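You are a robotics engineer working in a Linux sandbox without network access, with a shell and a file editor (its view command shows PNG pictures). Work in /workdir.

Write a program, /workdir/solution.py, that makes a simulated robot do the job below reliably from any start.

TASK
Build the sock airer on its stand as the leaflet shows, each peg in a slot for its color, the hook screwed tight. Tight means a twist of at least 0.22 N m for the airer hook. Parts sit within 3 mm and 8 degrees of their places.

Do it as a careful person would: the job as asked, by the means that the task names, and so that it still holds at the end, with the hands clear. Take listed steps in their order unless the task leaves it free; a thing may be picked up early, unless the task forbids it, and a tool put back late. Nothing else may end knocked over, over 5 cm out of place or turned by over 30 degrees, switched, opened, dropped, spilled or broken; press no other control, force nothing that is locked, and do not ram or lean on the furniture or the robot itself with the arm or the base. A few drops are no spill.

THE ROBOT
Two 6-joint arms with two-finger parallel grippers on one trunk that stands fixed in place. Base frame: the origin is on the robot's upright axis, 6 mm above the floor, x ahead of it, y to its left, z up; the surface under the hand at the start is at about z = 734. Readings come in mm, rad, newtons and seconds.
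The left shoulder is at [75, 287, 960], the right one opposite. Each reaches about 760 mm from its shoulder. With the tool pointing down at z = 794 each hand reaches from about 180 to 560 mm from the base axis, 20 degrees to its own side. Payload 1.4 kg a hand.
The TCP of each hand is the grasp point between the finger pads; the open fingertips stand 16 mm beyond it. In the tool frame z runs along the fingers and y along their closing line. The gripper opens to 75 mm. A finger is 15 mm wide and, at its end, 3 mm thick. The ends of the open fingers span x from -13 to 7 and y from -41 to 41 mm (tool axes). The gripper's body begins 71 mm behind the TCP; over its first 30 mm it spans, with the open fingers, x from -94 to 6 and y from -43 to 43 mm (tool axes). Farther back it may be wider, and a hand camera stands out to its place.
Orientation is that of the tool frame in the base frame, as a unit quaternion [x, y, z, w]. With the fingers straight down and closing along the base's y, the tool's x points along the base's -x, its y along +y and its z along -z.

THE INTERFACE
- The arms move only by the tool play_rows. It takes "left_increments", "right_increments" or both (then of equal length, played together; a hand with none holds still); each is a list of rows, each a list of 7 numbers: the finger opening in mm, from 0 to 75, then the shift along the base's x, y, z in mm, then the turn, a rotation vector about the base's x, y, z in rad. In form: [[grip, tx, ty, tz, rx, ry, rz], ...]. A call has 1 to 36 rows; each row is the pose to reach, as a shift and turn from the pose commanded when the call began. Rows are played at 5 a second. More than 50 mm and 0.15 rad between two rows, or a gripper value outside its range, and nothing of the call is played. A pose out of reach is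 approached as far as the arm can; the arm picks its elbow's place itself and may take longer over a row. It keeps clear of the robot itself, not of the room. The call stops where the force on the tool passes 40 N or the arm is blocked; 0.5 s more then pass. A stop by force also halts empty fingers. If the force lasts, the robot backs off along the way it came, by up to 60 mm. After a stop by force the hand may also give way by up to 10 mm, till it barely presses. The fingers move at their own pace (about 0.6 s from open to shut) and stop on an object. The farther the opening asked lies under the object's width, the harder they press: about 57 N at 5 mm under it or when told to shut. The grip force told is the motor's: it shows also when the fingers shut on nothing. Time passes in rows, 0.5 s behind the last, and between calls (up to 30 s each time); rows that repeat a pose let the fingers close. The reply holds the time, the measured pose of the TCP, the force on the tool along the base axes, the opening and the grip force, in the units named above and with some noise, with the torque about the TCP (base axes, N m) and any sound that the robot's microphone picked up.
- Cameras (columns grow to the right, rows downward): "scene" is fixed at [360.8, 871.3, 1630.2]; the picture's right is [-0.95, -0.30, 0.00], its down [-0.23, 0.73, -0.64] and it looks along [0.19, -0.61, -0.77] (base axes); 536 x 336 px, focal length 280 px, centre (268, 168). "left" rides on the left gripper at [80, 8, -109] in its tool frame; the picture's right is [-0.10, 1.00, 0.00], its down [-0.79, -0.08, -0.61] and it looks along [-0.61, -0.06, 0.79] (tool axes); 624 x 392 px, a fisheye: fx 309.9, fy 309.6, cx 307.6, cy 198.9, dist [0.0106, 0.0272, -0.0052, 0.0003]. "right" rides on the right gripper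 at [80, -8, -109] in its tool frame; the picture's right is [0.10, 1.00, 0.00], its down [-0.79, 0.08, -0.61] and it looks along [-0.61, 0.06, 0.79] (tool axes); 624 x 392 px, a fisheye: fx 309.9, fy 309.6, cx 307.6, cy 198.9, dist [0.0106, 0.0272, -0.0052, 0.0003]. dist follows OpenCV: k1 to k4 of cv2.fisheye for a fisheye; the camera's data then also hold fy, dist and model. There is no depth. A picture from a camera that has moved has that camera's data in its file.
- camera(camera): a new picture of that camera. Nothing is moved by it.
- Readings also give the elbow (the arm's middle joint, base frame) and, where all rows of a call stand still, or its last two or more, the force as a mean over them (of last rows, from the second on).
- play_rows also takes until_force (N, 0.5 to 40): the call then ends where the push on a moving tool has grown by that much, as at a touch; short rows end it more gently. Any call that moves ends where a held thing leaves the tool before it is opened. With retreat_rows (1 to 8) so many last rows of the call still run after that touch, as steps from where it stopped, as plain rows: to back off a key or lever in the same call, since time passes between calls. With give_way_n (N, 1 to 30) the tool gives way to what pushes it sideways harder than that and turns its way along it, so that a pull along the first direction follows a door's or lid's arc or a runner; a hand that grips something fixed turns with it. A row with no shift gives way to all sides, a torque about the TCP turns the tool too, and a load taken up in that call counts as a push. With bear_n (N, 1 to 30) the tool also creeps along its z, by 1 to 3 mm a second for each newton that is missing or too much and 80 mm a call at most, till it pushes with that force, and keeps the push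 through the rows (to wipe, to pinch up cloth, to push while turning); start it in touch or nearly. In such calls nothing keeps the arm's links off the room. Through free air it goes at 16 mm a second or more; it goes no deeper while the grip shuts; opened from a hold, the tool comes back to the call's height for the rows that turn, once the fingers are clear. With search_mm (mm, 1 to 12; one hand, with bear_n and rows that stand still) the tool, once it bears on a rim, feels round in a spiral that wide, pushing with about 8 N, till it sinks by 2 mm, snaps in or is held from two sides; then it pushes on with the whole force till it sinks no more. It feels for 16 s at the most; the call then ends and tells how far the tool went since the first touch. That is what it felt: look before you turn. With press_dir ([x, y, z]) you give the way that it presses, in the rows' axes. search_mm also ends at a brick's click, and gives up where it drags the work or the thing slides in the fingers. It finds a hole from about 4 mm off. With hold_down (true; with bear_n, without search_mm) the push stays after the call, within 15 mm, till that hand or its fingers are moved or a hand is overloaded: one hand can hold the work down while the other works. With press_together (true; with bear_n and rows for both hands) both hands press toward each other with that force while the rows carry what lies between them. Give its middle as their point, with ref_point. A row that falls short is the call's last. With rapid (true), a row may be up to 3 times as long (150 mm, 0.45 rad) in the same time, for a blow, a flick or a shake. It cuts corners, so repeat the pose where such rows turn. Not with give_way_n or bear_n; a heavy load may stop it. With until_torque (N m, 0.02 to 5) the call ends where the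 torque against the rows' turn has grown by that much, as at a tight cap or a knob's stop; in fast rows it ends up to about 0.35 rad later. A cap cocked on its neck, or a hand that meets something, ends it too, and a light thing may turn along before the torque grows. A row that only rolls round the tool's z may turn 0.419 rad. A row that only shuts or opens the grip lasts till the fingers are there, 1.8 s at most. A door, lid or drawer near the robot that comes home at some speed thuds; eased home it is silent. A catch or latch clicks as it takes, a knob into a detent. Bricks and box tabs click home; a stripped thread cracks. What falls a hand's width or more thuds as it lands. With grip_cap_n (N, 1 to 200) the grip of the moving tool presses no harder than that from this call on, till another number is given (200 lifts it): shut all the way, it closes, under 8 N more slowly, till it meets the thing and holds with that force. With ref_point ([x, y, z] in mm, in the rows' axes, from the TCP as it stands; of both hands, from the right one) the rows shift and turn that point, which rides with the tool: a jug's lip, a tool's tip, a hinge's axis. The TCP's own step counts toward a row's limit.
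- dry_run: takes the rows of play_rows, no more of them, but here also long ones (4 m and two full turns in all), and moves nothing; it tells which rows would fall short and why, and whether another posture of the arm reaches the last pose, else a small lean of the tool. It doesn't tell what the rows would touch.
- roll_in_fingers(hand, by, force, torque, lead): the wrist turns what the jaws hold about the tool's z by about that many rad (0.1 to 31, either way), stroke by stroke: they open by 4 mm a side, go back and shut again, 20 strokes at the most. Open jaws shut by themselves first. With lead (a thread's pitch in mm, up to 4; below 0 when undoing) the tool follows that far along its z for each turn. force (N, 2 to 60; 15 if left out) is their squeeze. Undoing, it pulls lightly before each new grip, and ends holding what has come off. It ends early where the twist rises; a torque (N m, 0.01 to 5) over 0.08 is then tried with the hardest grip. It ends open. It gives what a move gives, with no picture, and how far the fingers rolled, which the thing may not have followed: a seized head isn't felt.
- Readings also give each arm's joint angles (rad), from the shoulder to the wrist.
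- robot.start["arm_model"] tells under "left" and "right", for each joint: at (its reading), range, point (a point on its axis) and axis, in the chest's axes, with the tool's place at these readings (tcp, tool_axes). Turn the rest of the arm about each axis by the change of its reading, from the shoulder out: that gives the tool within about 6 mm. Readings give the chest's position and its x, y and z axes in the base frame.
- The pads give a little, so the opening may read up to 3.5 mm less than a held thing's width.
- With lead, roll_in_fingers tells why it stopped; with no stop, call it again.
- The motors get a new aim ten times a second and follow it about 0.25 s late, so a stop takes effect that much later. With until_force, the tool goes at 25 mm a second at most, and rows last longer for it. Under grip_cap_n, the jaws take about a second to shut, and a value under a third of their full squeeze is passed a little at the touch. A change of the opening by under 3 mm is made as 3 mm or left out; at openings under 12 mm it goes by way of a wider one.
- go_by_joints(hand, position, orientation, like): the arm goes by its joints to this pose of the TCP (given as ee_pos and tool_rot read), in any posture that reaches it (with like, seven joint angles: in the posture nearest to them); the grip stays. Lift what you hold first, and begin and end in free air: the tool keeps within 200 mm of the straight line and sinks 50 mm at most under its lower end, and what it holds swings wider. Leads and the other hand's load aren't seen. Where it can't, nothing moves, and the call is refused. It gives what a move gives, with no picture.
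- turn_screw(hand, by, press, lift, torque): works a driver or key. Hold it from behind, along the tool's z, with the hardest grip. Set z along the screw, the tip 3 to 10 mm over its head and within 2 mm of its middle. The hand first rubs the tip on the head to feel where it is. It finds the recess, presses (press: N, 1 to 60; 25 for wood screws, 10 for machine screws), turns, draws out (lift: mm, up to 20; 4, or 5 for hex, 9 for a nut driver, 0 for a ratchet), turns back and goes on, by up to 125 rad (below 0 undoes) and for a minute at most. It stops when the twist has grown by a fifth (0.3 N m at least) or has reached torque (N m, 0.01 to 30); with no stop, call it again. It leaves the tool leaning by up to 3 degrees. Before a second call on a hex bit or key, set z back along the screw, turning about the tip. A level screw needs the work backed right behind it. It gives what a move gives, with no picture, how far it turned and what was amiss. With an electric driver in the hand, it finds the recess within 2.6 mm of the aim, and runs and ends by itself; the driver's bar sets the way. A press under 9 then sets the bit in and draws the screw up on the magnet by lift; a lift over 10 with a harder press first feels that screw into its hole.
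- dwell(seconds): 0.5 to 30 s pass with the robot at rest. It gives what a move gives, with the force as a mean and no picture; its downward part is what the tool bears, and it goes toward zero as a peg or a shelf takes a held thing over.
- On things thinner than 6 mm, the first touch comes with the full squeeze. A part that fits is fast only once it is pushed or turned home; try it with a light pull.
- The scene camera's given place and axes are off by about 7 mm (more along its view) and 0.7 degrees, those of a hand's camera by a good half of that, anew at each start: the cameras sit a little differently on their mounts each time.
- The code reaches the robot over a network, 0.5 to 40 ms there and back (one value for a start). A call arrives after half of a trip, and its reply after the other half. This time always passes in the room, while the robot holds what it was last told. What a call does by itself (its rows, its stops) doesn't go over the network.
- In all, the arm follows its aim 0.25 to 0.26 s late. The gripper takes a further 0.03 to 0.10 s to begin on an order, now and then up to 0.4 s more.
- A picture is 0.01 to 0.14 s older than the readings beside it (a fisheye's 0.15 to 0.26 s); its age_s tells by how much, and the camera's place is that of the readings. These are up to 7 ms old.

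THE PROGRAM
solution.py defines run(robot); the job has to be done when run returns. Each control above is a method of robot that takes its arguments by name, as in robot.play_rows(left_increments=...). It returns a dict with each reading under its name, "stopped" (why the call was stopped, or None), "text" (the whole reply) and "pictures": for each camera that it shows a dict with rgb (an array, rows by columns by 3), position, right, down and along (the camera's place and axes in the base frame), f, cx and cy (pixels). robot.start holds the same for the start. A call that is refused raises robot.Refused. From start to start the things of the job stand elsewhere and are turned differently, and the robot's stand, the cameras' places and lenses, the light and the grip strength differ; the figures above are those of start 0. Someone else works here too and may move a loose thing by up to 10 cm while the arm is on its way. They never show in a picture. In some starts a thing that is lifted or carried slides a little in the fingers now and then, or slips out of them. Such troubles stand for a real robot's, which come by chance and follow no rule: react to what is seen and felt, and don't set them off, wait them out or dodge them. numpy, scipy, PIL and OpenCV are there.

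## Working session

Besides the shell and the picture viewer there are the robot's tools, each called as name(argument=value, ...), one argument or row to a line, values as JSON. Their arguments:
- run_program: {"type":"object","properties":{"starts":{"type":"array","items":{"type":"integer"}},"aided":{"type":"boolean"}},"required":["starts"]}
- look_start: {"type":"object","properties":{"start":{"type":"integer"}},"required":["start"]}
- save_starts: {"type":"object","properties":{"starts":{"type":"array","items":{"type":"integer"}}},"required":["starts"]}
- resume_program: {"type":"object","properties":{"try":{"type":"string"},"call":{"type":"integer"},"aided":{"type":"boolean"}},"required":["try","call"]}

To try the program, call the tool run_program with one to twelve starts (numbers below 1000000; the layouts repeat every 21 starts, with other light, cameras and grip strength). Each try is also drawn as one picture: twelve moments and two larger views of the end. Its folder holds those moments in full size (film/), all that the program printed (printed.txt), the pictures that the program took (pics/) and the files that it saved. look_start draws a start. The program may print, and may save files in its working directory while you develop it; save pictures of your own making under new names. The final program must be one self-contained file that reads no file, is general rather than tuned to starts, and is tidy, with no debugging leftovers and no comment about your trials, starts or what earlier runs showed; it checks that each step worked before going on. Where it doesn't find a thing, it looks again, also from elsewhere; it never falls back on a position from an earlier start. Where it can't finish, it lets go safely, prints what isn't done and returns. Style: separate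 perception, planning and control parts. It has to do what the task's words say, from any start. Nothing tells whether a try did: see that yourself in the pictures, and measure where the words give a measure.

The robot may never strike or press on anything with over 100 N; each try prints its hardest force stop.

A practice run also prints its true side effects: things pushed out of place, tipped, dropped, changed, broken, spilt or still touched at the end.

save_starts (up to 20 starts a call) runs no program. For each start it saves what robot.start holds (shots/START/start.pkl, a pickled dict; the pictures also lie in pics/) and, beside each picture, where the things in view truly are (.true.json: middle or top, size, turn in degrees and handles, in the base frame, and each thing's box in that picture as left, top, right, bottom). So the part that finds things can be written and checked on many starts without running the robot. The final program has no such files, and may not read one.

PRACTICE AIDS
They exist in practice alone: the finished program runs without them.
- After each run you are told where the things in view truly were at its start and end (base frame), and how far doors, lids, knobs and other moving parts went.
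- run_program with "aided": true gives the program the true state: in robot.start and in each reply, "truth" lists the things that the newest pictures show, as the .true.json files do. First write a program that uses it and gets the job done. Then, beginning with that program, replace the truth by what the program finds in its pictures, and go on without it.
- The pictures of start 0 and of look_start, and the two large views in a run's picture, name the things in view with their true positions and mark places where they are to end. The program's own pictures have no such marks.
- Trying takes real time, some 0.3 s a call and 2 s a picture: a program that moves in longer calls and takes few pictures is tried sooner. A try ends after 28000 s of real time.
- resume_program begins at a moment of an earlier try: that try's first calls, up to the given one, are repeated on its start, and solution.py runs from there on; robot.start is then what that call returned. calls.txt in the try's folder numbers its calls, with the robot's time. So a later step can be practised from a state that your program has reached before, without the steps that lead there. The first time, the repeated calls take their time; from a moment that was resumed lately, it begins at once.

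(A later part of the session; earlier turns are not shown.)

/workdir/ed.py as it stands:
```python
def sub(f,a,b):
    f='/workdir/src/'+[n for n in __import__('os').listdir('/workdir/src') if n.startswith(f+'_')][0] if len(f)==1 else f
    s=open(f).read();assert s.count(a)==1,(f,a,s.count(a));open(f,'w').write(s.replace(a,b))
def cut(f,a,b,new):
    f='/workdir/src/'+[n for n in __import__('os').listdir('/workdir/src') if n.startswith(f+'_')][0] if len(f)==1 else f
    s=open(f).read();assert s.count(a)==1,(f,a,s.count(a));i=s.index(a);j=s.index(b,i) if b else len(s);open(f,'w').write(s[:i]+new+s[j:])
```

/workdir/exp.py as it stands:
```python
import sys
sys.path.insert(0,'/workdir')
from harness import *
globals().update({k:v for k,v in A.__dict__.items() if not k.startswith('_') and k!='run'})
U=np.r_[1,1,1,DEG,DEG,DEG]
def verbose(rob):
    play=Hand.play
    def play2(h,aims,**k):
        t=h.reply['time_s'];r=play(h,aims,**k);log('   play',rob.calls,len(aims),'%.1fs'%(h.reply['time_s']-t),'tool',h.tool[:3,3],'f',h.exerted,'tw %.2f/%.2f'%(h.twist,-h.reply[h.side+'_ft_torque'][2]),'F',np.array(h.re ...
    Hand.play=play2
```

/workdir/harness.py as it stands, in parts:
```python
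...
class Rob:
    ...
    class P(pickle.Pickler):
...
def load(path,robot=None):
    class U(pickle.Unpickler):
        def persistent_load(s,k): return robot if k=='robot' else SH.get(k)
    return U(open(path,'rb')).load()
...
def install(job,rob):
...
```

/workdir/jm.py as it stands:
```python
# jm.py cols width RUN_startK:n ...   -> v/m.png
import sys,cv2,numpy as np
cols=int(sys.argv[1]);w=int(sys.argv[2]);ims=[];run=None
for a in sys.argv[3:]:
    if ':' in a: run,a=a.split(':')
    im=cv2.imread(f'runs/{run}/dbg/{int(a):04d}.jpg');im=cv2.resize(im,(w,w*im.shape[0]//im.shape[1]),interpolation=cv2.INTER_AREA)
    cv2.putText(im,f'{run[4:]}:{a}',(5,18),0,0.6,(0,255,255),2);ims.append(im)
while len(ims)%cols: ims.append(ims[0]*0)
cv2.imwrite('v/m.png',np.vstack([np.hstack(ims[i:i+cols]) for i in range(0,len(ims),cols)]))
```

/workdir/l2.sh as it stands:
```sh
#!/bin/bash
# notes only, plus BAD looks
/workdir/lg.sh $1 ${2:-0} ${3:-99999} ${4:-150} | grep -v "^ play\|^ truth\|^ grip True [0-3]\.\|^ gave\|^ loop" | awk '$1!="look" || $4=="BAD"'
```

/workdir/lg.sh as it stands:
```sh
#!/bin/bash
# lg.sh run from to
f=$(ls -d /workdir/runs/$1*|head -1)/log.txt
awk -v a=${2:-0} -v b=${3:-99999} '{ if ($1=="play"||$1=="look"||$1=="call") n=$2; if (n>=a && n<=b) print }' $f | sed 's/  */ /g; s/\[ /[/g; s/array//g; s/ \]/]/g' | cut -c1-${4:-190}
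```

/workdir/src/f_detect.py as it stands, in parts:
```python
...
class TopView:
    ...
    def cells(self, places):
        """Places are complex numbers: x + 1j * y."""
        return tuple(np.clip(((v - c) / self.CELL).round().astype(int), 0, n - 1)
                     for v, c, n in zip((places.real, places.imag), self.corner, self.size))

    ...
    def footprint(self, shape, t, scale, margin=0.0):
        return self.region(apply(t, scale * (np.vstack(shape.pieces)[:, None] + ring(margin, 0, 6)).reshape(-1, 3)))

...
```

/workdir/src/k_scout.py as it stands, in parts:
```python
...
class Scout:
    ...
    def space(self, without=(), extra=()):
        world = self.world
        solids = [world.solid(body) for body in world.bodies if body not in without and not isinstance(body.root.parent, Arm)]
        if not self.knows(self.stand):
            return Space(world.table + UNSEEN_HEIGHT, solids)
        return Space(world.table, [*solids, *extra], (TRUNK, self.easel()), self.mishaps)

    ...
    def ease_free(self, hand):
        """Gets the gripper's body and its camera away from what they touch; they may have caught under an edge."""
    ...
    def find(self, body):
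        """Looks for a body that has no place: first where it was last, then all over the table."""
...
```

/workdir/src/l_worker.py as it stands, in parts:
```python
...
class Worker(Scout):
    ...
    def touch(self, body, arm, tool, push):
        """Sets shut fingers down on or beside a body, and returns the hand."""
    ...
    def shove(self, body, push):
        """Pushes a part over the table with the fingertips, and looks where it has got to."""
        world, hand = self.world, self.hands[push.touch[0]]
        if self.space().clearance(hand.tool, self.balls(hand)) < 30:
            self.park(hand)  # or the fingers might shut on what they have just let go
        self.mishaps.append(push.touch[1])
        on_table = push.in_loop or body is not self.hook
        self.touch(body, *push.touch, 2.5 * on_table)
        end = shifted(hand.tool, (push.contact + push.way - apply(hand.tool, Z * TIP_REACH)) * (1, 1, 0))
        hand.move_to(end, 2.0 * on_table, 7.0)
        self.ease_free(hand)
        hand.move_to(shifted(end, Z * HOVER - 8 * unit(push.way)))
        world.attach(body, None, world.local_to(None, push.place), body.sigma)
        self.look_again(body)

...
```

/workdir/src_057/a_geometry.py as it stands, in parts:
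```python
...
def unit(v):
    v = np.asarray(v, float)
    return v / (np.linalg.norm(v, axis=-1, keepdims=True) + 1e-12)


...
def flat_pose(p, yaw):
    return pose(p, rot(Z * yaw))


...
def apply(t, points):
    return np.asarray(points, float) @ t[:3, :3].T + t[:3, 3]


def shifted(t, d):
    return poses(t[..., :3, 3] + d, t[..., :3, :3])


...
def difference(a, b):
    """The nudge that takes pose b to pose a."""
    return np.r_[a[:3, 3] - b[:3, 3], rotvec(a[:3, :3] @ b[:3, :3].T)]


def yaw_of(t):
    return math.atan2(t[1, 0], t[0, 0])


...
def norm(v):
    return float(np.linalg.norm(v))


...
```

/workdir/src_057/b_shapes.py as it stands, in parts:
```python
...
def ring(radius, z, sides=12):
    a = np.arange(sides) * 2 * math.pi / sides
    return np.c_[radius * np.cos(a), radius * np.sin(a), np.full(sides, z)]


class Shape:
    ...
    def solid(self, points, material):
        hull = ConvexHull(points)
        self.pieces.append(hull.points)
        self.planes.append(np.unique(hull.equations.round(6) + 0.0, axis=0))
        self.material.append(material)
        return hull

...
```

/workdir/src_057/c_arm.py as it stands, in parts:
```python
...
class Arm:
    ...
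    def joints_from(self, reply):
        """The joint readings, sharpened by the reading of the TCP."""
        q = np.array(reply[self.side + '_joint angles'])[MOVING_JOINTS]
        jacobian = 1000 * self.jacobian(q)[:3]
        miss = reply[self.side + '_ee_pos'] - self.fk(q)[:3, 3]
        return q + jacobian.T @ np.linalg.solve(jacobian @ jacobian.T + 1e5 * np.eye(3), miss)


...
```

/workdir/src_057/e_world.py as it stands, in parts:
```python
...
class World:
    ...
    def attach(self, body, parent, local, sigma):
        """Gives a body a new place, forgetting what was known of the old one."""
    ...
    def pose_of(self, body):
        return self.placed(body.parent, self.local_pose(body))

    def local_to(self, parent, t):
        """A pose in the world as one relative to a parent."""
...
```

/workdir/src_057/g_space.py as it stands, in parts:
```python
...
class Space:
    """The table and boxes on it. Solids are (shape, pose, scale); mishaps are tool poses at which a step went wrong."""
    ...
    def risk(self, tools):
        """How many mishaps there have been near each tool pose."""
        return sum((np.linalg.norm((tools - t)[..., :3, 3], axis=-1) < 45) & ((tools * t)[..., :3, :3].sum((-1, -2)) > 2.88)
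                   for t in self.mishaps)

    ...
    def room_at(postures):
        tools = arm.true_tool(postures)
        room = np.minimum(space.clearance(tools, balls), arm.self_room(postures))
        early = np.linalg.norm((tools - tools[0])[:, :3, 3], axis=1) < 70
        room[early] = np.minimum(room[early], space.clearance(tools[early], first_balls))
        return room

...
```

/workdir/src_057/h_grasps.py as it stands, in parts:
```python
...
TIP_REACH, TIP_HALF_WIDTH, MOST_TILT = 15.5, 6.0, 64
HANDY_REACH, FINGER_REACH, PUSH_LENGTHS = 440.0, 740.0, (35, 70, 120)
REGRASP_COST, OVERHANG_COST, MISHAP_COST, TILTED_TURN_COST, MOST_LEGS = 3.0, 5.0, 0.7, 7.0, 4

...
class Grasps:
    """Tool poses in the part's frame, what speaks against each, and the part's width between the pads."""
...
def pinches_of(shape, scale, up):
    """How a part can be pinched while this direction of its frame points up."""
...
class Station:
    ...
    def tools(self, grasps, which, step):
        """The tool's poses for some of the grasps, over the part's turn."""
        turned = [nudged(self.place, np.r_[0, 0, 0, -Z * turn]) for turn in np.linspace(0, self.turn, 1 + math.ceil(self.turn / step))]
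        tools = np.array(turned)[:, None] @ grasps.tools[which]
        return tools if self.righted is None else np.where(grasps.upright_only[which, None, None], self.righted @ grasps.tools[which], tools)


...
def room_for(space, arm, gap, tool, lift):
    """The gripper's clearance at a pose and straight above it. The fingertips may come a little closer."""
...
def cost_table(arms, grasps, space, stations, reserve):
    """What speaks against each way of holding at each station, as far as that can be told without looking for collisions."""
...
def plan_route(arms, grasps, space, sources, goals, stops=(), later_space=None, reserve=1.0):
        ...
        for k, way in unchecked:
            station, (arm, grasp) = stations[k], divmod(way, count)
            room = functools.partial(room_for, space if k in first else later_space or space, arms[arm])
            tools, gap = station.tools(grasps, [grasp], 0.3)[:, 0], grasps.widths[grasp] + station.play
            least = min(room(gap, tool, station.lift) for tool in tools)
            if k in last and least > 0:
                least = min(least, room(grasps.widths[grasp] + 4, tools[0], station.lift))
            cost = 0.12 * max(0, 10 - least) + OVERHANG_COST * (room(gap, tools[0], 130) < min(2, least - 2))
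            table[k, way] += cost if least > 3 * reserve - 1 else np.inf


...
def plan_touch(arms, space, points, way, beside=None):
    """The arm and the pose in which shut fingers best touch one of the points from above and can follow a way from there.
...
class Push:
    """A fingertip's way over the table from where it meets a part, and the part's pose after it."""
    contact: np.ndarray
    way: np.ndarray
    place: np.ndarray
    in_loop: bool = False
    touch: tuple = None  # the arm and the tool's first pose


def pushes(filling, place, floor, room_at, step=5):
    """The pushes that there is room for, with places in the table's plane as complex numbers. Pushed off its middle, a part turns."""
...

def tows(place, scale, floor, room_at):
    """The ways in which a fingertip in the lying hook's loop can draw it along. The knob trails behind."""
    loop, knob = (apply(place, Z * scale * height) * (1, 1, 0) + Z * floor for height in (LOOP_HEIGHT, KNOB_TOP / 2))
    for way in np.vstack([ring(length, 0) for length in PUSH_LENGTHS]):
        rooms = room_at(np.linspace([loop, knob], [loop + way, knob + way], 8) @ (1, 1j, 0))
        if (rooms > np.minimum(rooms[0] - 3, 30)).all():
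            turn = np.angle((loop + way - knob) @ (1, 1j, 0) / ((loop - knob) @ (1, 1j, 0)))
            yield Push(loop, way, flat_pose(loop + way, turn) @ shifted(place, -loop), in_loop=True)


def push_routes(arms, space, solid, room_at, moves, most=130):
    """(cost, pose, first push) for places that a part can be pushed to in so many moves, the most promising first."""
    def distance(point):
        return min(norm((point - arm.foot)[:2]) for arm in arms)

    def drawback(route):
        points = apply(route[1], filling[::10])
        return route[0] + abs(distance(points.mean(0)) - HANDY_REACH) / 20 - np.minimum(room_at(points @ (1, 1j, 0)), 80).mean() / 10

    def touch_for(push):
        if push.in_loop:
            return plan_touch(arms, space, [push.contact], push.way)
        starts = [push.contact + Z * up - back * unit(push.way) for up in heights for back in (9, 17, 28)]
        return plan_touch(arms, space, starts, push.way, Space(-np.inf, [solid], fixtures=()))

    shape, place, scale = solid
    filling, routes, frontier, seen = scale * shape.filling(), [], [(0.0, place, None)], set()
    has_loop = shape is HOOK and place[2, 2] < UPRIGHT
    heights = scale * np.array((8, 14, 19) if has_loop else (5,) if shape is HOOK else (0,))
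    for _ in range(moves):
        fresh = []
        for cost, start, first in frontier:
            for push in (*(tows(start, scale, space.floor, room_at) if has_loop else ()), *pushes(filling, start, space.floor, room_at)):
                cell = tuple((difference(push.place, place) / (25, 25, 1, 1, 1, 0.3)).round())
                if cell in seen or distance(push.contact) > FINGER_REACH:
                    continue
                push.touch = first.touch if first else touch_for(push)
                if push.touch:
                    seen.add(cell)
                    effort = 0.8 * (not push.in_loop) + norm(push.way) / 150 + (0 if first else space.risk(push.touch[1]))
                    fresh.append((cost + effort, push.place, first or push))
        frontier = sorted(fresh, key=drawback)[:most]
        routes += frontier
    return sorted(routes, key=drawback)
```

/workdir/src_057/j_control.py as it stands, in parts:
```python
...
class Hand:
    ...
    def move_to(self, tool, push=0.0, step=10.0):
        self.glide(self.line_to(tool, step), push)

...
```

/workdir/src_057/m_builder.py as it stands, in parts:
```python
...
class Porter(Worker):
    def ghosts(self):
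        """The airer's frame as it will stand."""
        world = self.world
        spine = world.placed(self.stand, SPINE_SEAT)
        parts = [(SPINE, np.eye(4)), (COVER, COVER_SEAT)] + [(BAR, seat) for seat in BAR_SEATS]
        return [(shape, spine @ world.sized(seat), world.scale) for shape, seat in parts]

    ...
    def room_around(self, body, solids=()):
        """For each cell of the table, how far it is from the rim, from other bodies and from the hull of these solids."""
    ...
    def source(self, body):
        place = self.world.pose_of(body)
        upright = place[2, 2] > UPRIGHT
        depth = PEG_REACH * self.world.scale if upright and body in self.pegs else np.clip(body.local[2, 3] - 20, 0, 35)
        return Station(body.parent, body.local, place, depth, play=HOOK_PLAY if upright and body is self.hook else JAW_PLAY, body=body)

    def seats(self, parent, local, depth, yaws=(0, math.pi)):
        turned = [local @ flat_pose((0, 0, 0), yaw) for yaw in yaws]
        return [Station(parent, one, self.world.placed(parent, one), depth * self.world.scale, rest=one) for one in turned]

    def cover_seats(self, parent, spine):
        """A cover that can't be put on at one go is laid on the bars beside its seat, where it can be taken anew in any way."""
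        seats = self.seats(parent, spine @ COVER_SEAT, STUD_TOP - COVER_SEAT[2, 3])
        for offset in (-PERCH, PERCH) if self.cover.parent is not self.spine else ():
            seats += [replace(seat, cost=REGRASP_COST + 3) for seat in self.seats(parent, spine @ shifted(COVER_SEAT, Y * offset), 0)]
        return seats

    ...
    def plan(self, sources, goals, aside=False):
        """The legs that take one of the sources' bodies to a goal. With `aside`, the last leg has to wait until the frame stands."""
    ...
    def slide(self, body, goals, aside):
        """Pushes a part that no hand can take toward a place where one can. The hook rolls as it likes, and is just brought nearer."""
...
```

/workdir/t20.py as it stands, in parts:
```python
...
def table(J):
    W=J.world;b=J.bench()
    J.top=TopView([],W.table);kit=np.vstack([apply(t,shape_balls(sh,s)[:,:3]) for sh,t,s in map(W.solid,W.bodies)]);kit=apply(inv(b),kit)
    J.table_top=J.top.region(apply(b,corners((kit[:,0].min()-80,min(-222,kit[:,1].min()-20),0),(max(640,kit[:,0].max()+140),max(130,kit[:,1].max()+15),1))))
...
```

View /workdir/v/m.png

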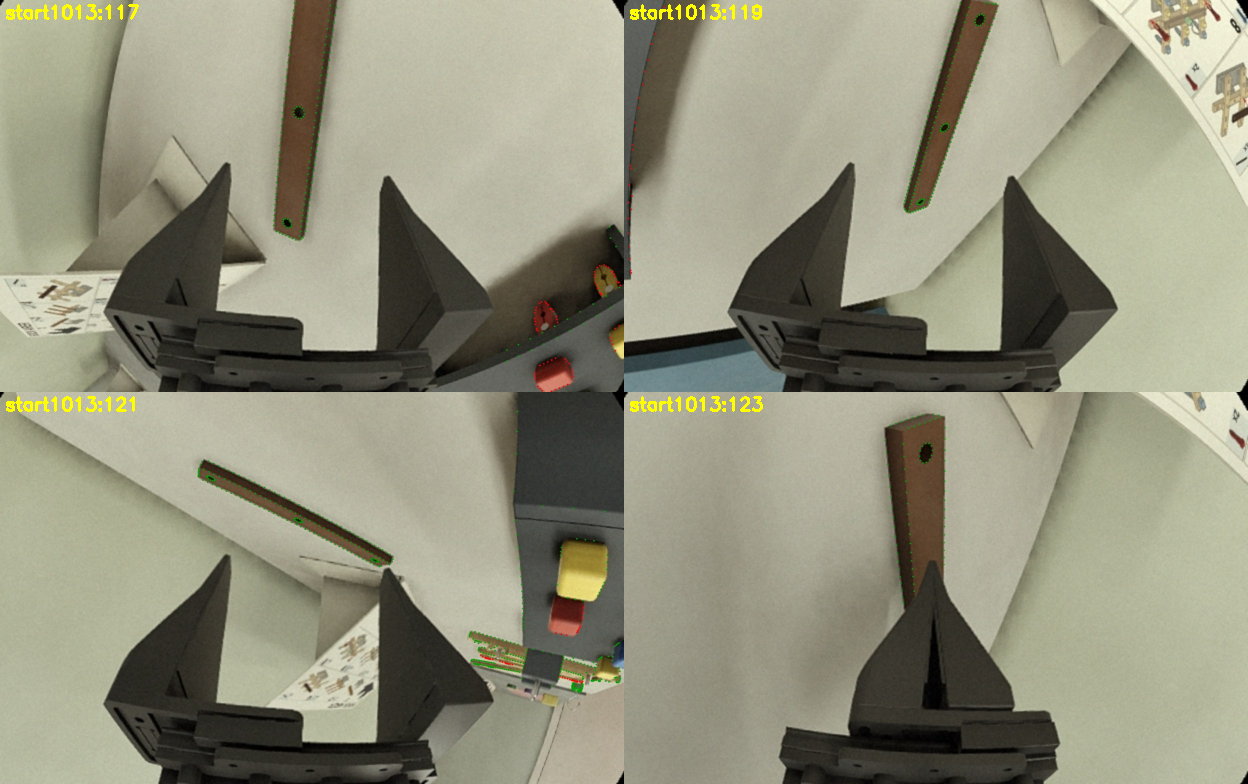

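```bash
cd /workdir && python3 - <<'E'
from ed import *
sub('h','''    in_loop: bool = False
''','''    is_tow: bool = False
''')
cut('h','def tows(place','def push_routes','''def tows(filling, place, hold, tail, room_at, step=5):
    """The ways in which a fingertip can draw a part along by one point, with another trailing behind."""
    points, (start, behind) = apply(place, filling[::5]) @ (1, 1j, 0), np.array([hold, tail - hold]) @ (1, 1j, 0)
    needed, ways, turn, free = np.minimum(room_at(points) - 3, 14), ring(1, 0), 1.0, True
    for length in range(step, max(PUSH_LENGTHS) + 1, step):
        turn = np.exp(1j * np.angle(turn - step * ways @ (1, 1j, 0) / behind))
        free &= (room_at(start + length * ways[:, None] @ (1, 1j, 0) + np.outer(turn, points - start)) > needed).all(1)
        for k in np.flatnonzero(free) if length in PUSH_LENGTHS else ():
            yield Push(hold, length * ways[k], flat_pose(hold + length * ways[k], np.angle(turn[k])) @ shifted(place, -hold), is_tow=True)


def topples(shape, place, scale, floor):
    """The ways in which a fingertip can roll a strip that lies on its side onto its underside."""
    across = unit(np.cross(place[:3, 0], Z))
    across *= -np.sign(across @ place[:3, 2])
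    after = flat_pose((place[:3, 3] + across * STRIP_WIDTH / 2) * (1, 1, 0) + Z * floor, yaw_of(place))
    for x in (-30, 30, -70, 70, 12 - shape.high[0], shape.high[0] - 12):
        top = scale * np.array([x, np.sign(place[2, 1]) * STRIP_WIDTH / 2, END_HOLES[shape][2] / 2])
        yield Push(apply(place, top), PUSH_LENGTHS[0] * across, after, is_tow=True)


def slides(shape, place, scale, filling, floor, room_at):
    """All that a fingertip can do with a part on the table. It finds a hold in a strip's end holes and in the lying hook's loop."""
    if shape in END_HOLES and place[2, 2] < abs(place[2, 1]):
        yield from topples(shape, place, scale, floor)
        return
    if shape in END_HOLES:
        for hole in scale * END_HOLES[shape] * np.array([(1, 1, 1), (-1, 1, 1)]):
            yield from tows(filling, place, apply(place, hole), apply(place, -0.45 * hole), room_at)
    elif shape is HOOK and place[2, 2] < UPRIGHT:
        loop, knob = (apply(place, Z * scale * height) * (1, 1, 0) + Z * floor for height in (LOOP_HEIGHT, KNOB_TOP / 2))
        yield from tows(filling, place, loop, knob, room_at)
    yield from pushes(filling, place, floor, room_at)


''')
cut('h','    def touch_for(push):',None,'''    def touch_for(push):
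        way = push.way + OVERSHOOT * unit(push.way)
        if push.is_tow:
            return plan_touch(arms, space, [push.contact], way)
        starts = [push.contact + Z * up - back * unit(push.way) for up in heights for back in (9, 17, 28)]
        return plan_touch(arms, space, starts, way, Space(-np.inf, [solid], fixtures=()))

    def doubt(push):
        """Fingers that go tip first tend to dig into the table."""
        return space.risk(push.touch[1]) + 4 * max(0, push.touch[1][:3, 2] @ unit(push.way) - 0.2)

    shape, place, scale = solid
    filling, routes, frontier, seen = scale * shape.filling(), [], [(0.0, place, None)], set()
    heights = scale * np.array((0,) if shape is not HOOK else (8, 14, 19) if place[2, 2] < UPRIGHT else (5,))
    for _ in range(moves):
        fresh = []
        for cost, start, first in frontier:
            for push in slides(shape, start, scale, filling, space.floor, room_at):
                cell = tuple((difference(push.place, place) / (25, 25, 1, 1, 1, 0.3)).round())
                if cell in seen or distance(push.contact) > FINGER_REACH:
                    continue
                push.touch = first.touch if first else touch_for(push)
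                if push.touch:
                    seen.add(cell)
                    effort = 0.4 + 0.6 * (not push.is_tow) + norm(push.way) / 150 + (0 if first else doubt(push))
                    fresh.append((cost + effort, push.place, first or push))
        frontier = sorted(fresh, key=drawback)[:most]
        routes += frontier
    return sorted(routes, key=drawback)
''')
sub('h','''HANDY_REACH, FINGER_REACH, PUSH_LENGTHS = 440.0, 740.0, (35, 70, 120)
''','''HANDY_REACH, FINGER_REACH, PUSH_LENGTHS, OVERSHOOT = 440.0, 740.0, (35, 70, 120), 12.0
END_HOLES = {BAR: np.array([OUTER_SLOT, 0, BAR_HEIGHT]), SPINE: np.array([END_SLOT, 0, SPINE_HEIGHT]),
             COVER: np.array([NOTCH_PITCH, 0, COVER_HEIGHT])}
''')
sub('m','push.in_loop','push.is_tow')
cut('l','        on_table = push.in_loop','        world.attach(body, None, world.local_to(None, push.place)','''        bearing = 3.0 if push.is_tow else 0.0 if body is self.hook else 2.0
        self.touch(body, *push.touch, bearing)
        end = shifted(hand.tool, (push.contact + push.way - apply(hand.tool, Z * TIP_REACH)) * (1, 1, 0))
        hand.move_to(end, bearing, 7.0)
        self.ease_free(hand)
        hand.move_to(shifted(hand.tool, Z * HOVER - 10 * (end[:3, 2] if push.is_tow else unit(push.way))))
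''')
E
cat > at.py <<'E'
"""development only: a Builder as it was at a look"""
from exp import *
def at(run,n):
    J,_=load('runs/%s/ck_end.pkl'%run);W,arm,post,pic=load('runs/%s/dbg/%04d.pkl'%(run,n))
    old=J.world;every=lambda w:[v for k,v in vars(w).items() if isinstance(v,(list,dict)) and len(v)>15 and isinstance(list(v)[-1],Body)]
    names=lambda n:[b for b in W.bodies if b.name==n]
    J.world=W;J.hands={W.arms[h.side]:h for h in J.hands.values()}
    for a,h in J.hands.items(): h.arm=a;h.world=W;h.held=None
    for k,n in (('rack','rack'),('stand','stand'),('spine','spine'),('cover','cover strip'),('hook','hook')):
        if names(n): setattr(J,k,names(n)[0])
    J.bars=names('cross bar');J.pegs=names('peg');J.strips=[J.cover,J.spine,*J.bars];J.mishaps=[]
    return J
E
cat > t107.py <<'E'
from at import *
import time
def sim(J,body,goals,aside):
    def shove(b,push):
        print('   tilt %.0f'%np.degrees(np.arccos(-push.touch[1][2,2])));J.world.attach(b,None,J.world.local_to(None,push.place),b.sigma);J.mishaps.append(push.touch[1])
    J.shove=shove;J.look_again=lambda b:True
    for k in range(5):
        t=time.time();P=J.world.pose_of(body);print('at',P[:3,3],'%.0f'%(yaw_of(P)/DEG),P[2,:3])
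        if J.plan([J.source(body)],goals(),aside): break
        J.slide(body,goals(),aside);print('   %.0f s'%(time.time()-t))
w=sys.argv[1]
if w=='a':
    J=at('057_start1013',105);sim(J,J.cover,lambda:J.cover_seats(J.stand,SPINE_SEAT),True)
if w=='b':
    n=int(sorted(glob.glob('runs/057_start1012/dbg/*.pkl'))[8][-8:-4]);J=at('057_start1012',n)
    b=min(J.bars,key=lambda b:norm(J.world.pose_of(b)[:2,3]-(348,576)))
    sim(J,b,lambda:[one for seat in BAR_SEATS for one in J.seats(J.stand, SPINE_SEAT @ seat, STUD_TOP - seat[2, 3])],True)
E
(timeout 250 python3 t107.py a > v/a.txt 2>&1 &  timeout 250 python3 t107.py b > v/b.txt 2>&1; wait); cut -c1-200 v/a.txt v/b.txt
```

```text
at [ 735.9 -176.2  740.6] 127 [0. 0. 1.]
route cover strip inf []
route cover strip 5.8 [('right', '40', 'w30', array([-95. ,   0. ,  17.7]), array([493.3, 163.8, 848.7]), 0.0)]
push [ 767.  -192.2  740.8] [-96.8 -70.9   0. ] False right
   tilt 54
   16 s
at [ 665.8 -225.9  740.6] 82 [0. 0. 1.]
route cover strip inf []
route cover strip 4.0 [('right', '40', 'w30', array([-95. ,   0. ,  17.7]), array([493.3, 163.8, 848.7]), 0.0)]
push [ 651.  -331.8  751.3] [-60.6  35.    0. ] True right
   tilt 37
   19 s
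at [ 649.1 -207.4  740.6] 57 [0. 0. 1.]
route cover strip 3.2 [('right', '40', 'w30', array([-95. ,   0. ,  17.7]), array([493.3, 163.8, 848.7]), 0.0)]
at [344.7 573.6 738.1] 6 [ 0. -0.  1.]
route cross bar inf []
route cross bar inf []
push [221.3 560.3 751.1] [35.  60.6  0. ] True left
   tilt 2
   21 s
at [376.7 591.2 738.1] -14 [ 0. -0.  1.]
route cross bar inf []
route cross bar inf []
push [497.2 561.5 751.1] [ 0. 35.  0.] True left
   tilt 16
   20 s
at [373.3 602.6 738.1] -3 [ 0. -0.  1.]
route cross bar inf []
route cross bar inf []
push [497.2 596.5 751.1] [ 17.5 -30.3   0. ] True left
   tilt 31
   21 s
at [393.2 591.1 738.1] -12 [ 0. -0.  1.]
route cross bar inf []
route cross bar inf []
push [514.7 566.2 751.1] [-17.5  30.3   0. ] True left
   tilt 16
   20 s
at [373.3 602.3 738.1] -3 [ 0. -0.  1.]
route cross bar inf []
route cross bar inf []
push [497.2 596.5 751.1] [ 17.5 -30.3   0. ] True left
   tilt 16
   20 s
```

```bash
cd /workdir && cat > t108.py <<'E'
from at import *
ims=[]
for run,n in (('057_start1012',int(sorted(glob.glob('runs/057_start1012/dbg/*.pkl'))[8][-8:-4])),('057_start1013',105)):
    J=at(run,n);W=J.world
    im=np.zeros(J.table_top.shape+(3,),np.uint8);im[J.table_top]=(90,90,90)
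    for b in W.bodies:
        if b.parent is None: im[J.top.footprint(*W.solid(b))]=(255,255,255) if b not in J.strips else (60,180,230); print(b.name,W.pose_of(b)[:3,3],'%.0f'%(yaw_of(W.pose_of(b))/DEG))
    ims.append(im)
print(J.top.xy[0,0],J.top.xy[0,-1],J.top.xy[-1,0])
cv2.imwrite('v/m.png',np.hstack(ims) if ims[0].shape[0]>ims[0].shape[1] else np.vstack(ims));print(ims[0].shape)
E
python3 t108.py; grep -v "^ *play\|^ *look\|truth" runs/057_start1012/log.txt | grep "push\|route cross\|PRINT\|again" | head -70 | sed 's/  */ /g; s/array//g' | cut -c1-120
```

```text
rack [ 384.2 -166.   738.4] -84
stand [428.2 166.3 738. ] 96
cover strip [ 522.1 -216.5  737.9] 100
spine [401.7 309.7 738.2] 30
cross bar [344.7 573.6 738.1] 6
cross bar [418.5 667.3 738.1] -1
cross bar [376.8 503.7 738.2] 176
rack [ 407.7 -159.9  740.9] -91
stand [493.1 163.9 740.7] 89
cover strip [ 735.9 -176.2  740.6] 127
spine [484.3 336.9 740.8] 160
cross bar [513.7 457.7 740.8] 174
cross bar [517.2 527.6 740.9] 174
cross bar [590.5 660.2 740.7] 26
hook [366.4 652.8 742.2] 28
[-350. -750.] [-350.  1197.5] [ 997.5 -750. ]
(540, 780, 3)
again [ 0.2 0.2 0.1 0.9 2.7 -1.3]
PRINT 68 Done: looking round
again [ -0.2 2.8 1.7 -168. 7.7 16.5]
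route cross bar inf []
route cross bar inf []
push [201.5 560.5 738.1] [34.8 3.5 0. ] False left
again [-5.6 -4.2 -0. 0.1 0. 2.1]
route cross bar inf []
route cross bar inf []
push [303.3 547.3 738.1] [-17.9 30.1 0. ] False left
again [ -8.5 13.6 0.1 -0. -0.2 -177.7]
route cross bar inf []
route cross bar inf []
push [214.5 602.7 738.1] [35. -1.2 0. ] False left
again [ 6.9 -1.8 -0.1 -0. -0. -0.8]
route cross bar inf []
route cross bar inf []
push [544.4 587.7 738.1] [-35. 1.7 0. ] False left
again [-6.3 2.2 0. 0.1 0. -0.8]
route cross bar inf []
route cross bar inf []
push [215.3 607.4 738.1] [34.9 -2.2 0. ] False left
again [-6.9 -0.7 -0. -0.1 -0. -0.2]
route cross bar inf []
route cross bar inf []
push [269.7 588.9 738.1] [-11.5 33.1 0. ] False left
again [-7.7 4.7 0. 0.1 -0. 1.8]
route cross bar inf []
route cross bar inf []
push [298.4 642.6 738.1] [ -7.6 -34.2 0. ] False left
again [ 1.6 -10.9 -0. 0. -0.1 177.4]
route cross bar inf []
route cross bar inf []
push [563.4 666.4 738.1] [-120. 2.2 0. ] False left
again [-16.3 -7.2 -0. 0. 0.4 176.2]
route cross bar inf []
route cross bar inf []
push [273.6 648.3 738.1] [16.3 31. 0. ] False left
again [ -9.1 -12. 0. 0. -0. -1.3]
route cross bar inf []
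route cross bar inf []
push [407.5 655.2 738.1] [ 3.3 34.8 0. ] False left
again [ -1.2 0.5 -0. -0. 0.1 176.8]
route cross bar inf []
route cross bar inf []
push [211.4 702.4 738.1] [ 2.1 -34.9 0. ] False left
again [ 2.6 -2.9 -0.1 0.1 0. -5.1]
route cross bar inf []
route cross bar inf []
push [224.6 641.8 738.1] [-20.1 28.6 0. ] False left
again [ 1.5 4.8 0. -0. -0. 4.5]
route cross bar inf []
route cross bar inf []
push [206.9 698.3 738.1] [ 2.8 -34.9 0. ] False left
again [ 5.1 -8.1 -0. -0. -0. -0.7]
route cross bar inf []
route cross bar inf []
push [180.2 612.7 738.1] [-10.7 33.3 0. ] False left
again [1.8 2.5 0. 0. 0. 5.9]
route cross bar inf []
route cross bar inf []
push [233.2 515.2 738.1] [69.7 -5.9 0. ] False left
again [ 5.6 -1. -0. -0.1 0. 0.1]
route cross bar inf []
route cross bar inf []
push [570.4 471.9 738.1] [ 2.9 34.9 0. ] False left
again [ -3.3 1. 0. -0. 0. 174.3]
route cross bar inf []
route cross bar inf []
push [493.3 524.2 738.1] [ 1.1 -35. 0. ] False left
```

View /workdir/v/m.png

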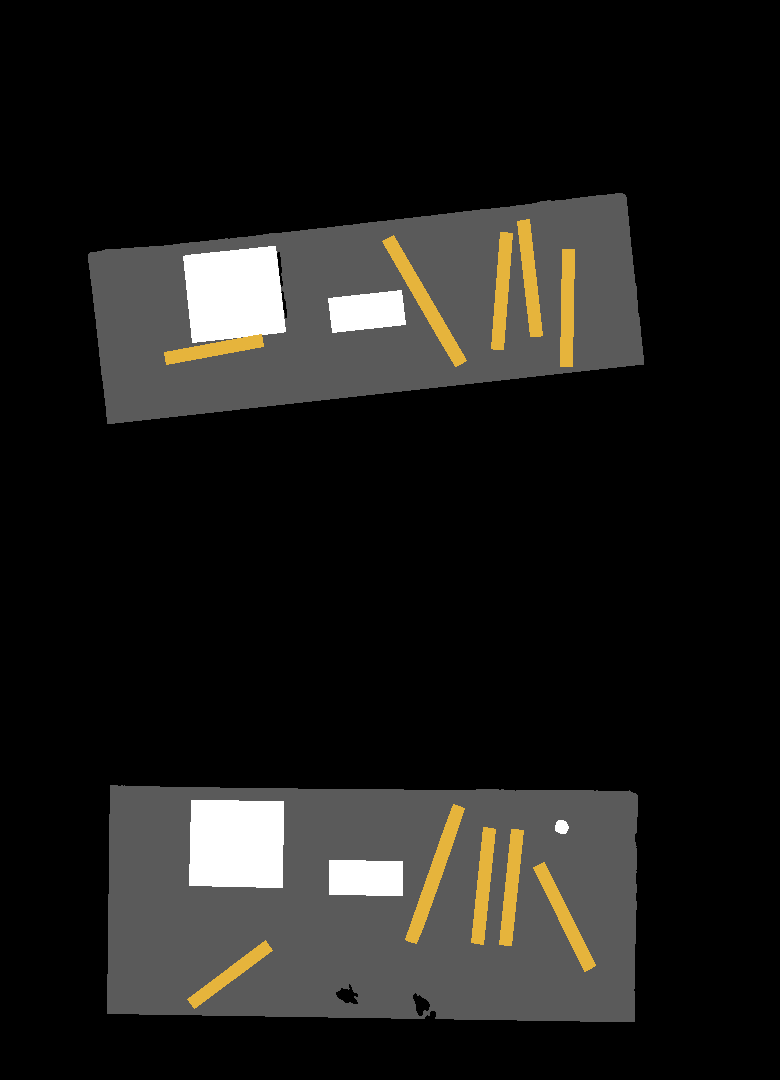

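```bash
cd /workdir && cat > t109.py <<'E'
from at import *
n=int(sorted(glob.glob('runs/057_start1012/dbg/*.pkl'))[8][-8:-4]);J=at('057_start1012',n);W=J.world
goals=[one for seat in BAR_SEATS for one in J.seats(J.stand, SPINE_SEAT @ seat, STUD_TOP - seat[2, 3])]
arms=list(J.hands)
for b in J.bars:
    print(W.pose_of(b)[:3,3]);J.plan([J.source(b)],goals,True);J.plan([J.source(b)],goals,False)
g=Grasps.of(pinches_of(BAR,W.scale,Z))
later=J.space([b],J.ghosts())
T=cost_table(arms,g,later,[J.source(b)]+goals,1.0)
print(np.isfinite(T).sum(1))
for k,st in enumerate([J.source(b)]+goals):
    rooms=[room_for(later,arms[w//len(g.tools)],g.widths[0]+12,st.place@g.tools[w%len(g.tools)],st.lift) for w in np.flatnonzero(np.isfinite(T[k]))]
    r2=[room_for(later,arms[w//len(g.tools)],g.widths[0]+4,st.place@g.tools[w%len(g.tools)],st.lift) for w in np.flatnonzero(np.isfinite(T[k]))]
    print(k,st.place[:3,3],np.sort(rooms)[-3:],np.sort(r2)[-3:],'%.3f'%max(r2))
print(W.scale)
E
python3 t109.py | cut -c1-200
```

```text
[344.7 573.6 738.1]
route cross bar inf []
route cross bar 0.8 [('left', '16', 'w30', array([-3.5,  0. , 18.6]), array([416.4, 273.5, 834.1]), 0.0)]
[418.5 667.3 738.1]
route cross bar inf []
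route cross bar 0.8 [('left', '16', 'w30', array([-3.5,  0. , 18.6]), array([416.4, 273.5, 834.1]), 0.0)]
[376.8 503.7 738.2]
route cross bar inf []
route cross bar 0.8 [('left', '16', 'w30', array([ 3.5,  0. , 18.6]), array([416.4, 273.5, 834.1]), 0.0)]
[213 176 176 216 216 147 147]
0 [376.8 503.7 738.2] [4. 4. 4.] [4. 4. 4.] 4.032
1 [428.2 166.3 834.1] [6. 6. 6.] [2. 2. 2.] 2.000
2 [428.2 166.3 834.1] [6. 6. 6.] [2. 2. 2.] 2.000
3 [440.1  59.  834. ] [6. 6. 6.] [2. 2. 2.] 2.000
4 [440.1  59.  834. ] [6. 6. 6.] [2. 2. 2.] 2.000
5 [416.4 273.5 834.1] [6. 6. 6.] [2. 2. 2.] 2.000
6 [416.4 273.5 834.1] [6. 6. 6.] [2. 2. 2.] 2.000
1.078972431682811
```

```bash
cd /workdir && python3 - <<'E'
from ed import *
sub('h','least > 3 * reserve - 1 else','least > 2.9 * reserve - 1 else')
E
python3 t109.py | head -3 | cut -c1-150; ./l2.sh 057_start1018 60 260 150 | grep -v "^realigned\|^unsure\|^ look" | head -48; cat sol_exp.py | head -30; ls runs/057_start1018/dbg/*.pkl | sed 's/.*\///; s/.pkl//' | awk '$1>100 && $1<260' | tr '\n' ' '
```

```text
[344.7 573.6 738.1]
route cross bar 1.8 [('left', '8', 'w30', array([25.7,  0. , 18.2]), array([416.4, 273.5, 834.1]), 0.0)]
route cross bar 0.8 [('left', '16', 'w30', array([-3.5,  0. , 18.6]), array([416.4, 273.5, 834.1]), 0.0)]
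PRINT 68 Done: looking round
route hook 7.1 [('left', '62', 'w27', ([-5. , 14.5, 15.6]), ([384.8, 616.3, 742.7]), np.float64(1.269613777728671)), ('left', '8', 'w27', ([1.4, 0.8, 
laid off [0.9 0.1 0. 0. -0.2 0.]
seat [-1.6 -1.1 0.4 0.2 1.2 0.3]
again [-0.7 0.2 1.1 0.8 -1.1 3.4]
route hook 0.6 [('left', '8', 'w27', ([-1.6, 0. , 19.2]), ([486.4, 182. , 850.4]), 0.0)]
route cross bar 1.8 [('left', '16', 'w26', ([33.1, 0. , 18.6]), ([492.3, 275.6, 822.3]), 0.0)]
route cross bar 2.0 [('left', '32', 'w26', ([37.3, 0. , 18.3]), ([492.3, 275.6, 822.3]), 0.0)]
route cross bar 8.8 [('left', '48', 'w26', ([-2.3, 0. , 16.8]), ([314.6, 201.4, 739.1]), np.float32(0.8650091)), ('left', '8', 'w26', ([27.6, 0. , 18.
 grip True 4.3 px [-0.6 -0.1 -0. 0. -0.1 0.1] 0.93
 grip True 10.2 px [-0.7 -0. 0. 0.1 0.5 -0.1] 0.96
laid off [1. -1.2 -0.2 -0.1 0.3 0.4]
seat [-0.5 -0.1 0. -0. -0.1 0.2]
route cross bar 7.8 [('right', '24', 'w26', ([-5.8, 0. , 18.6]), ([537.5, -209.3, 739.1]), 0.5823133231555376), ('right', '32', 'w26', ([-37.3, 0. , 1
laid off [1.2 0.6 -0.1 0.1 -0.3 0.3]
seat [1.2 0.2 -0. 0. -0. -0.2]
route cross bar 2.1 [('right', '32', 'w26', ([-37.3, 0. , 18.3]), ([480.2, 88.4, 822.3]), 0.0)]
route cover strip inf []
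route cover strip 3.4 [('right', '48', 'w26', ([-41.5, 0. , 16.8]), ([486.4, 182. , 833.6]), 0.0)]
push [636.4 -242.5 739.1] [-30.3 17.5 0.] False right
again [-5. -3. 0. -0. -0.2 4.5]
route cover strip 2.4 [('right', '48', 'w26', ([-41.5, 0. , 16.8]), ([486.4, 182. , 833.7]), 0.0)]
route hook 0.6 [('left', '8', 'w27', ([-1.6, 0. , 19.2]), ([486.4, 182. , 850.6]), 0.0)]
route cross bar 1.8 [('left', '16', 'w26', ([33.1, 0. , 18.5]), ([492.4, 275.6, 822.5]), 0.0)]
route cross bar 2.0 [('left', '32', 'w26', ([37.3, 0. , 18.3]), ([492.4, 275.6, 822.5]), 0.0)]
route cross bar 2.1 [('right', '32', 'w26', ([-37.3, 0. , 18.3]), ([480.2, 88.4, 822.4]), 0.0)]
route cover strip 2.4 [('right', '48', 'w26', ([-41.5, 0. , 16.8]), ([486.4, 182. , 833.7]), 0.0)]
PRINT 172 Done: clearing the site
route spine 0.8 [('left', '16', 'w26', ([3.4, 0. , 18.6]), ([486.3, 182. , 809.3]), 0.0)]
PRINT 175 Trying again: the spine is not where it was
route spine 0.8 [('left', '16', 'w26', ([3.4, 0. , 18.6]), ([486.3, 182. , 809.3]), 0.0)]
 call 194 play_rows stopped in row 4 (left hand): the held thing left the tool; the commanded pose is now the measured one stopped in row 4 (left hand
PRINT 194 Trying again: the spine slipped out of the fingers
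route spine 0.8 [('left', '8', 'w26', ([1.6, 0. , 18.2]), ([486.2, 182. , 809.4]), 0.0)]
 call 220 play_rows stopped in row 4 (left hand): the held thing left the tool; the commanded pose is now the measured one stopped in row 4 (left hand
PRINT 220 Trying again: the spine slipped out of the fingers
trace 873 [546.3 451.3 750.9] 1398 [('0.76', ([523.1, 450.7, 756.3]), ([-0. , -1. , -0.3])), ('0.76', ([523. , 450.8, 756.1]), ([-0. , -1. , -0.3])), 
route spine inf []
route spine inf []
push [537.3 470.9 739.1] [-34.7 -60.8 0.] False left
import sys
sys.path.insert(0,'/workdir')
from exp import *
import traceback
def run(robot):
    J,rob=begin(robot,Builder);verbose(rob);A.print=lambda *a:(log('PRINT',rob.calls,*a),'Done' in a[0] or print(rob.calls,*a))
    B=A.Builder;A.Builder=lambda r:(setattr(A,"Builder",B),J)[1];T=A.TIGHT_TWIST
    try:
        A.run(rob);checkpoint(J,rob,'end')
        if J.hook_is_tight:
            A.TIGHT_TWIST=1.1
            with J.at_hook() as plan:
                for k in range(2): log('PROBE again');J.stroke(*plan)
            log('PROBE end');J.withdraw()
    except Exception: log(traceback.format_exc())
    finally: A.TIGHT_TWIST=T
0101 0107 0111 0113 0121 0124 0128 0131 0140 0142 0151 0154 0157 0168 0170 0172 0175 0177 0180 0182 0184 0186 0190 0193 0197 0200 0202 0206 0210 0215 0219 0223 0225 0227 0229 0231 0234 0236 0240 0244 0258 Traceback (most recent call last):
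  File "/workdir/t109.py", line 6, in <module>
    print(W.pose_of(b)[:3,3]);J.plan([J.source(b)],goals,True);J.plan([J.source(b)],goals,False)
                              ~~~~~~^^^^^^^^^^^^^^^^^^^^^^^^^^
  File "/workdir/src/m_builder.py", line 115, in plan
    note('route', body.name, '%.1f' % cost, [(leg.arm.side, '%.0f' % np.degrees(np.arccos(-leg.grasp[2, 2])), 'w%.0f' % leg.width, leg.grasp[:3, 3], leg.goal.place[:3, 3], leg.goal.cost) for leg in legs])
    ~~~~^^^^^^^^^^^^^^^^^^^^^^^^^^^^^^^^^^^^^^^^^^^^^^^^^^^^^^^^^^^^^^^^^^^^^^^^^^^^^^^^^^^^^^^^^^^^^^^^^^^^^^^^^^^^^^^^^^^^^^^^^^^^^^^^^^^^^^^^^^^^^^^^^^^^^^^^^^^^^^^^^^^^^^^^^^^^^^^^^^^^^^^^^^^^^^^^^^^^
  File "/workdir/harness.py", line 23, in log
    def log(*a): print(*a,file=LOG,flush=True)
                 ~~~~~^^^^^^^^^^^^^^^^^^^^^^^^
BrokenPipeError: [Errno 32] Broken pipe
Exception ignored on flushing sys.stdout:
BrokenPipeError: [Errno 32] Broken pipe
```

```bash
cd /workdir && cat >> at.py <<'E'
def resume(robot,run,n):
    cwd=os.getcwd();os.chdir('/workdir');J=at(run,n);os.chdir(cwd)
    rob=Rob(robot,n);J.robot=rob;J.parked=set()
    for a,h in J.hands.items():
        h.robot=rob;h.reply=robot.start;h.aim=a.joints_from(robot.start);h.aim_is_sure=False;h.grip=robot.start[h.side+'_finger_gap'];h.grip=float(np.clip(h.grip,0,75))
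    install(J,rob);verbose(rob);A.print=lambda *a:(log('PRINT',rob.calls,*a),print(rob.calls,*a))
    return J,rob
E
cat > solution.py <<'E'
import sys
sys.path.insert(0,'/workdir')
from at import *
import traceback
def run(robot):
    J,rob=resume(robot,'057_start1018',244);W=J.world
    try:
        goals=lambda: J.seats(J.stand, SPINE_SEAT, POST_PIN_TOP - POST_TOP)
        for k in range(3):
            J.find(J.spine);log('SPINE',W.pose_of(J.spine)[:3,3],W.pose_of(J.spine)[2,:3])
            if W.pose_of(J.spine)[2,2]>0.9: break
            J.slide(J.spine,goals(),False)
        for b in (J.cover,J.bars[0],J.spine):
            room=J.room_around(b)
            routes=[r for r in push_routes(list(J.hands),J.space([b]),W.solid(b),lambda p:room[J.top.cells(p)],1) if r[2].is_tow and norm(r[2].way)>50]
            if routes:
                p=routes[0][2];log('TOW',b.name,p.contact,p.way,np.degrees(np.arccos(-p.touch[1][2,2])));J.shove(b,p)
    except Exception: log(traceback.format_exc())
E
cat >> t107.py <<'E'
if w=='c':
    J=at('057_start1018',244);sim(J,J.spine,lambda:J.seats(J.stand, SPINE_SEAT, POST_PIN_TOP - POST_TOP),False)
E
timeout 100 python3 t107.py c | cut -c1-200
```

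```text
at [523.9 451.7 752.3] -7 [-0. -1.  0.]
route spine inf []
route spine 1.4 [('left', '16', 'w26', array([-3.4,  0. , 18.6]), array([486.2, 182. , 809.4]), 0.0)]
push [496.7 461.6 765.5] [ -4.1 -34.8   0. ] True left
   tilt 4
   5 s
at [522.2 437.8 739.1] -7 [0. 0. 1.]
route spine 0.8 [('left', '16', 'w26', array([-3.4,  0. , 18.6]), array([486.2, 182. , 809.4]), 0.0)]
```

resume_program(
  try="057_start1018",
  call=244,
)

```text
start 1018: the program ran to its end; ended at 570 s after 6 calls; force stops 0; side effects: none; picture: runs/058_start1018/film.png
truly, at the start (base frame, mm): airer spine middle [458.0, 428.0, 761.0], turned 176.0 degrees; cross bar middle [506.0, 522.0, 744.0], turned -16.0 degrees; cross bar middle [418.0, 381.0, 744.0], turned 176.0 degrees; cross bar middle [459.0, 666.0, 744.0], turned -22.0 degrees; cover strip middle [625.0, -210.0, 743.0], turned 84.0 degrees; red hanging peg middle [452.0, -170.0, 779.0], turned -93.0 degrees; red hanging peg middle [361.0, -114.0, 779.0], turned -93.0 degrees; yellow hanging peg middle [317.0, -60.0, 779.0], turned -93.0 degrees; yellow hanging peg middle [311.0, -162.0, 779.0], turned -93.0 degrees; yellow hanging peg middle [355.0, -215.0, 779.0], turned -93.0 degrees; yellow hanging peg middle [411.0, -66.0, 779.0], turned -93.0 degrees; yellow hanging peg middle [405.0, -168.0, 779.0], turned -93.0 degrees; yellow hanging peg middle [449.0, -221.0, 779.0], turned -93.0 degrees; blue hanging peg middle [314.0, -111.0, 779.0], turned -93.0 degrees; blue hanging peg middle [308.0, -213.0, 779.0], turned -93.0 degrees; blue hanging peg middle [364.0, -63.0, 779.0], turned -93.0 degrees
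truly, at the end (base frame, mm): airer spine middle [522.0, 471.0, 752.0], turned 173.0 degrees; cross bar middle [506.0, 525.0, 744.0], turned -13.0 degrees; cross bar middle [538.0, -212.0, 744.0], turned 84.0 degrees; cross bar middle [459.0, 666.0, 744.0], turned -22.0 degrees; cover strip middle [596.0, -198.0, 743.0], turned 74.0 degrees; yellow hanging peg middle [355.0, -215.0, 779.0], turned -93.0 degrees; yellow hanging peg middle [449.0, -221.0, 779.0], turned -93.0 degrees; blue hanging peg middle [308.0, -213.0, 779.0], turned -93.0 degrees; blue hanging peg middle [402.0, -218.0, 779.0], turned -93.0 degrees; airer hook middle [381.0, 614.0, 774.0], turned 94.0 degrees; sock airer leaflet middle [825.0, 233.0, 863.0], turned -103.0 degrees
```

```bash
cd /workdir; cut -c1-200 runs/058_start1018/log.txt | tail -32
```

```text
SPINE [523.9 451.7 752.3] [-0. -1.  0.]
route spine 1.4 [('left', '16', 'w26', array([-3.4,  0. , 18.6]), array([486.2, 182. , 809.4]), 0.0)]
push [496.7 461.6 765.5] [ -4.1 -34.8   0. ] True left
realigned [-0.  -0.1 -0.   0.   0.   0.1]
   play 246 18 4.3s tool [ 177.8  561.5 1030.9] f [-0.1  0.1 -0.3] tw 0.07/-0.07 F [-1.4 -2.9 -1.9] gap 0.0  
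realigned [ 0.  -0.  -0.   0.2 -0.2  0. ]
   play 248 2 1.0s tool [ 178.8 -534.7 1022.8] f [-0.1  0.   1.7] tw 0.06/-0.06 F [-0.2 -0.1 -1. ] gap 74.7  
   play 249 17 5.6s tool [495.  461.7 806.1] f [ 0.1  0.3 -0.7] tw -0.02/0.02 F [-2.2  0.2  0.3] gap 0.0  
  look 250 l BAD 0.70 cross:150/0.38/38/0.76 d2.8 spine:63/0.44/7/0.86 d3.1
Traceback (most recent call last):
  File "solution.py", line 12, in run
    J.slide(J.spine,goals(),False)
    ~~~~~~~^^^^^^^^^^^^^^^^^^^^^^^
  File "/workdir/src/m_builder.py", line 130, in slide
    self.shove(body, push)
    ~~~~~~~~~~^^^^^^^^^^^^
  File "/workdir/src/l_worker.py", line 234, in shove
    self.touch(body, *push.touch, bearing)
    ~~~~~~~~~~^^^^^^^^^^^^^^^^^^^^^^^^^^^^
  File "/workdir/src/l_worker.py", line 223, in touch
    self.expect(hand, body, 0.45)
    ~~~~~~~~~~~^^^^^^^^^^^^^^^^^^
  File "/workdir/src/l_worker.py", line 39, in expect
    raise Trouble(f'the {body.name} is not where it was')
airer.Trouble: the spine is not where it was
```

```bash
cd /workdir && python3 jm.py 1 1100 058_start1018:250 >/dev/null
```

```text
(no output)
```

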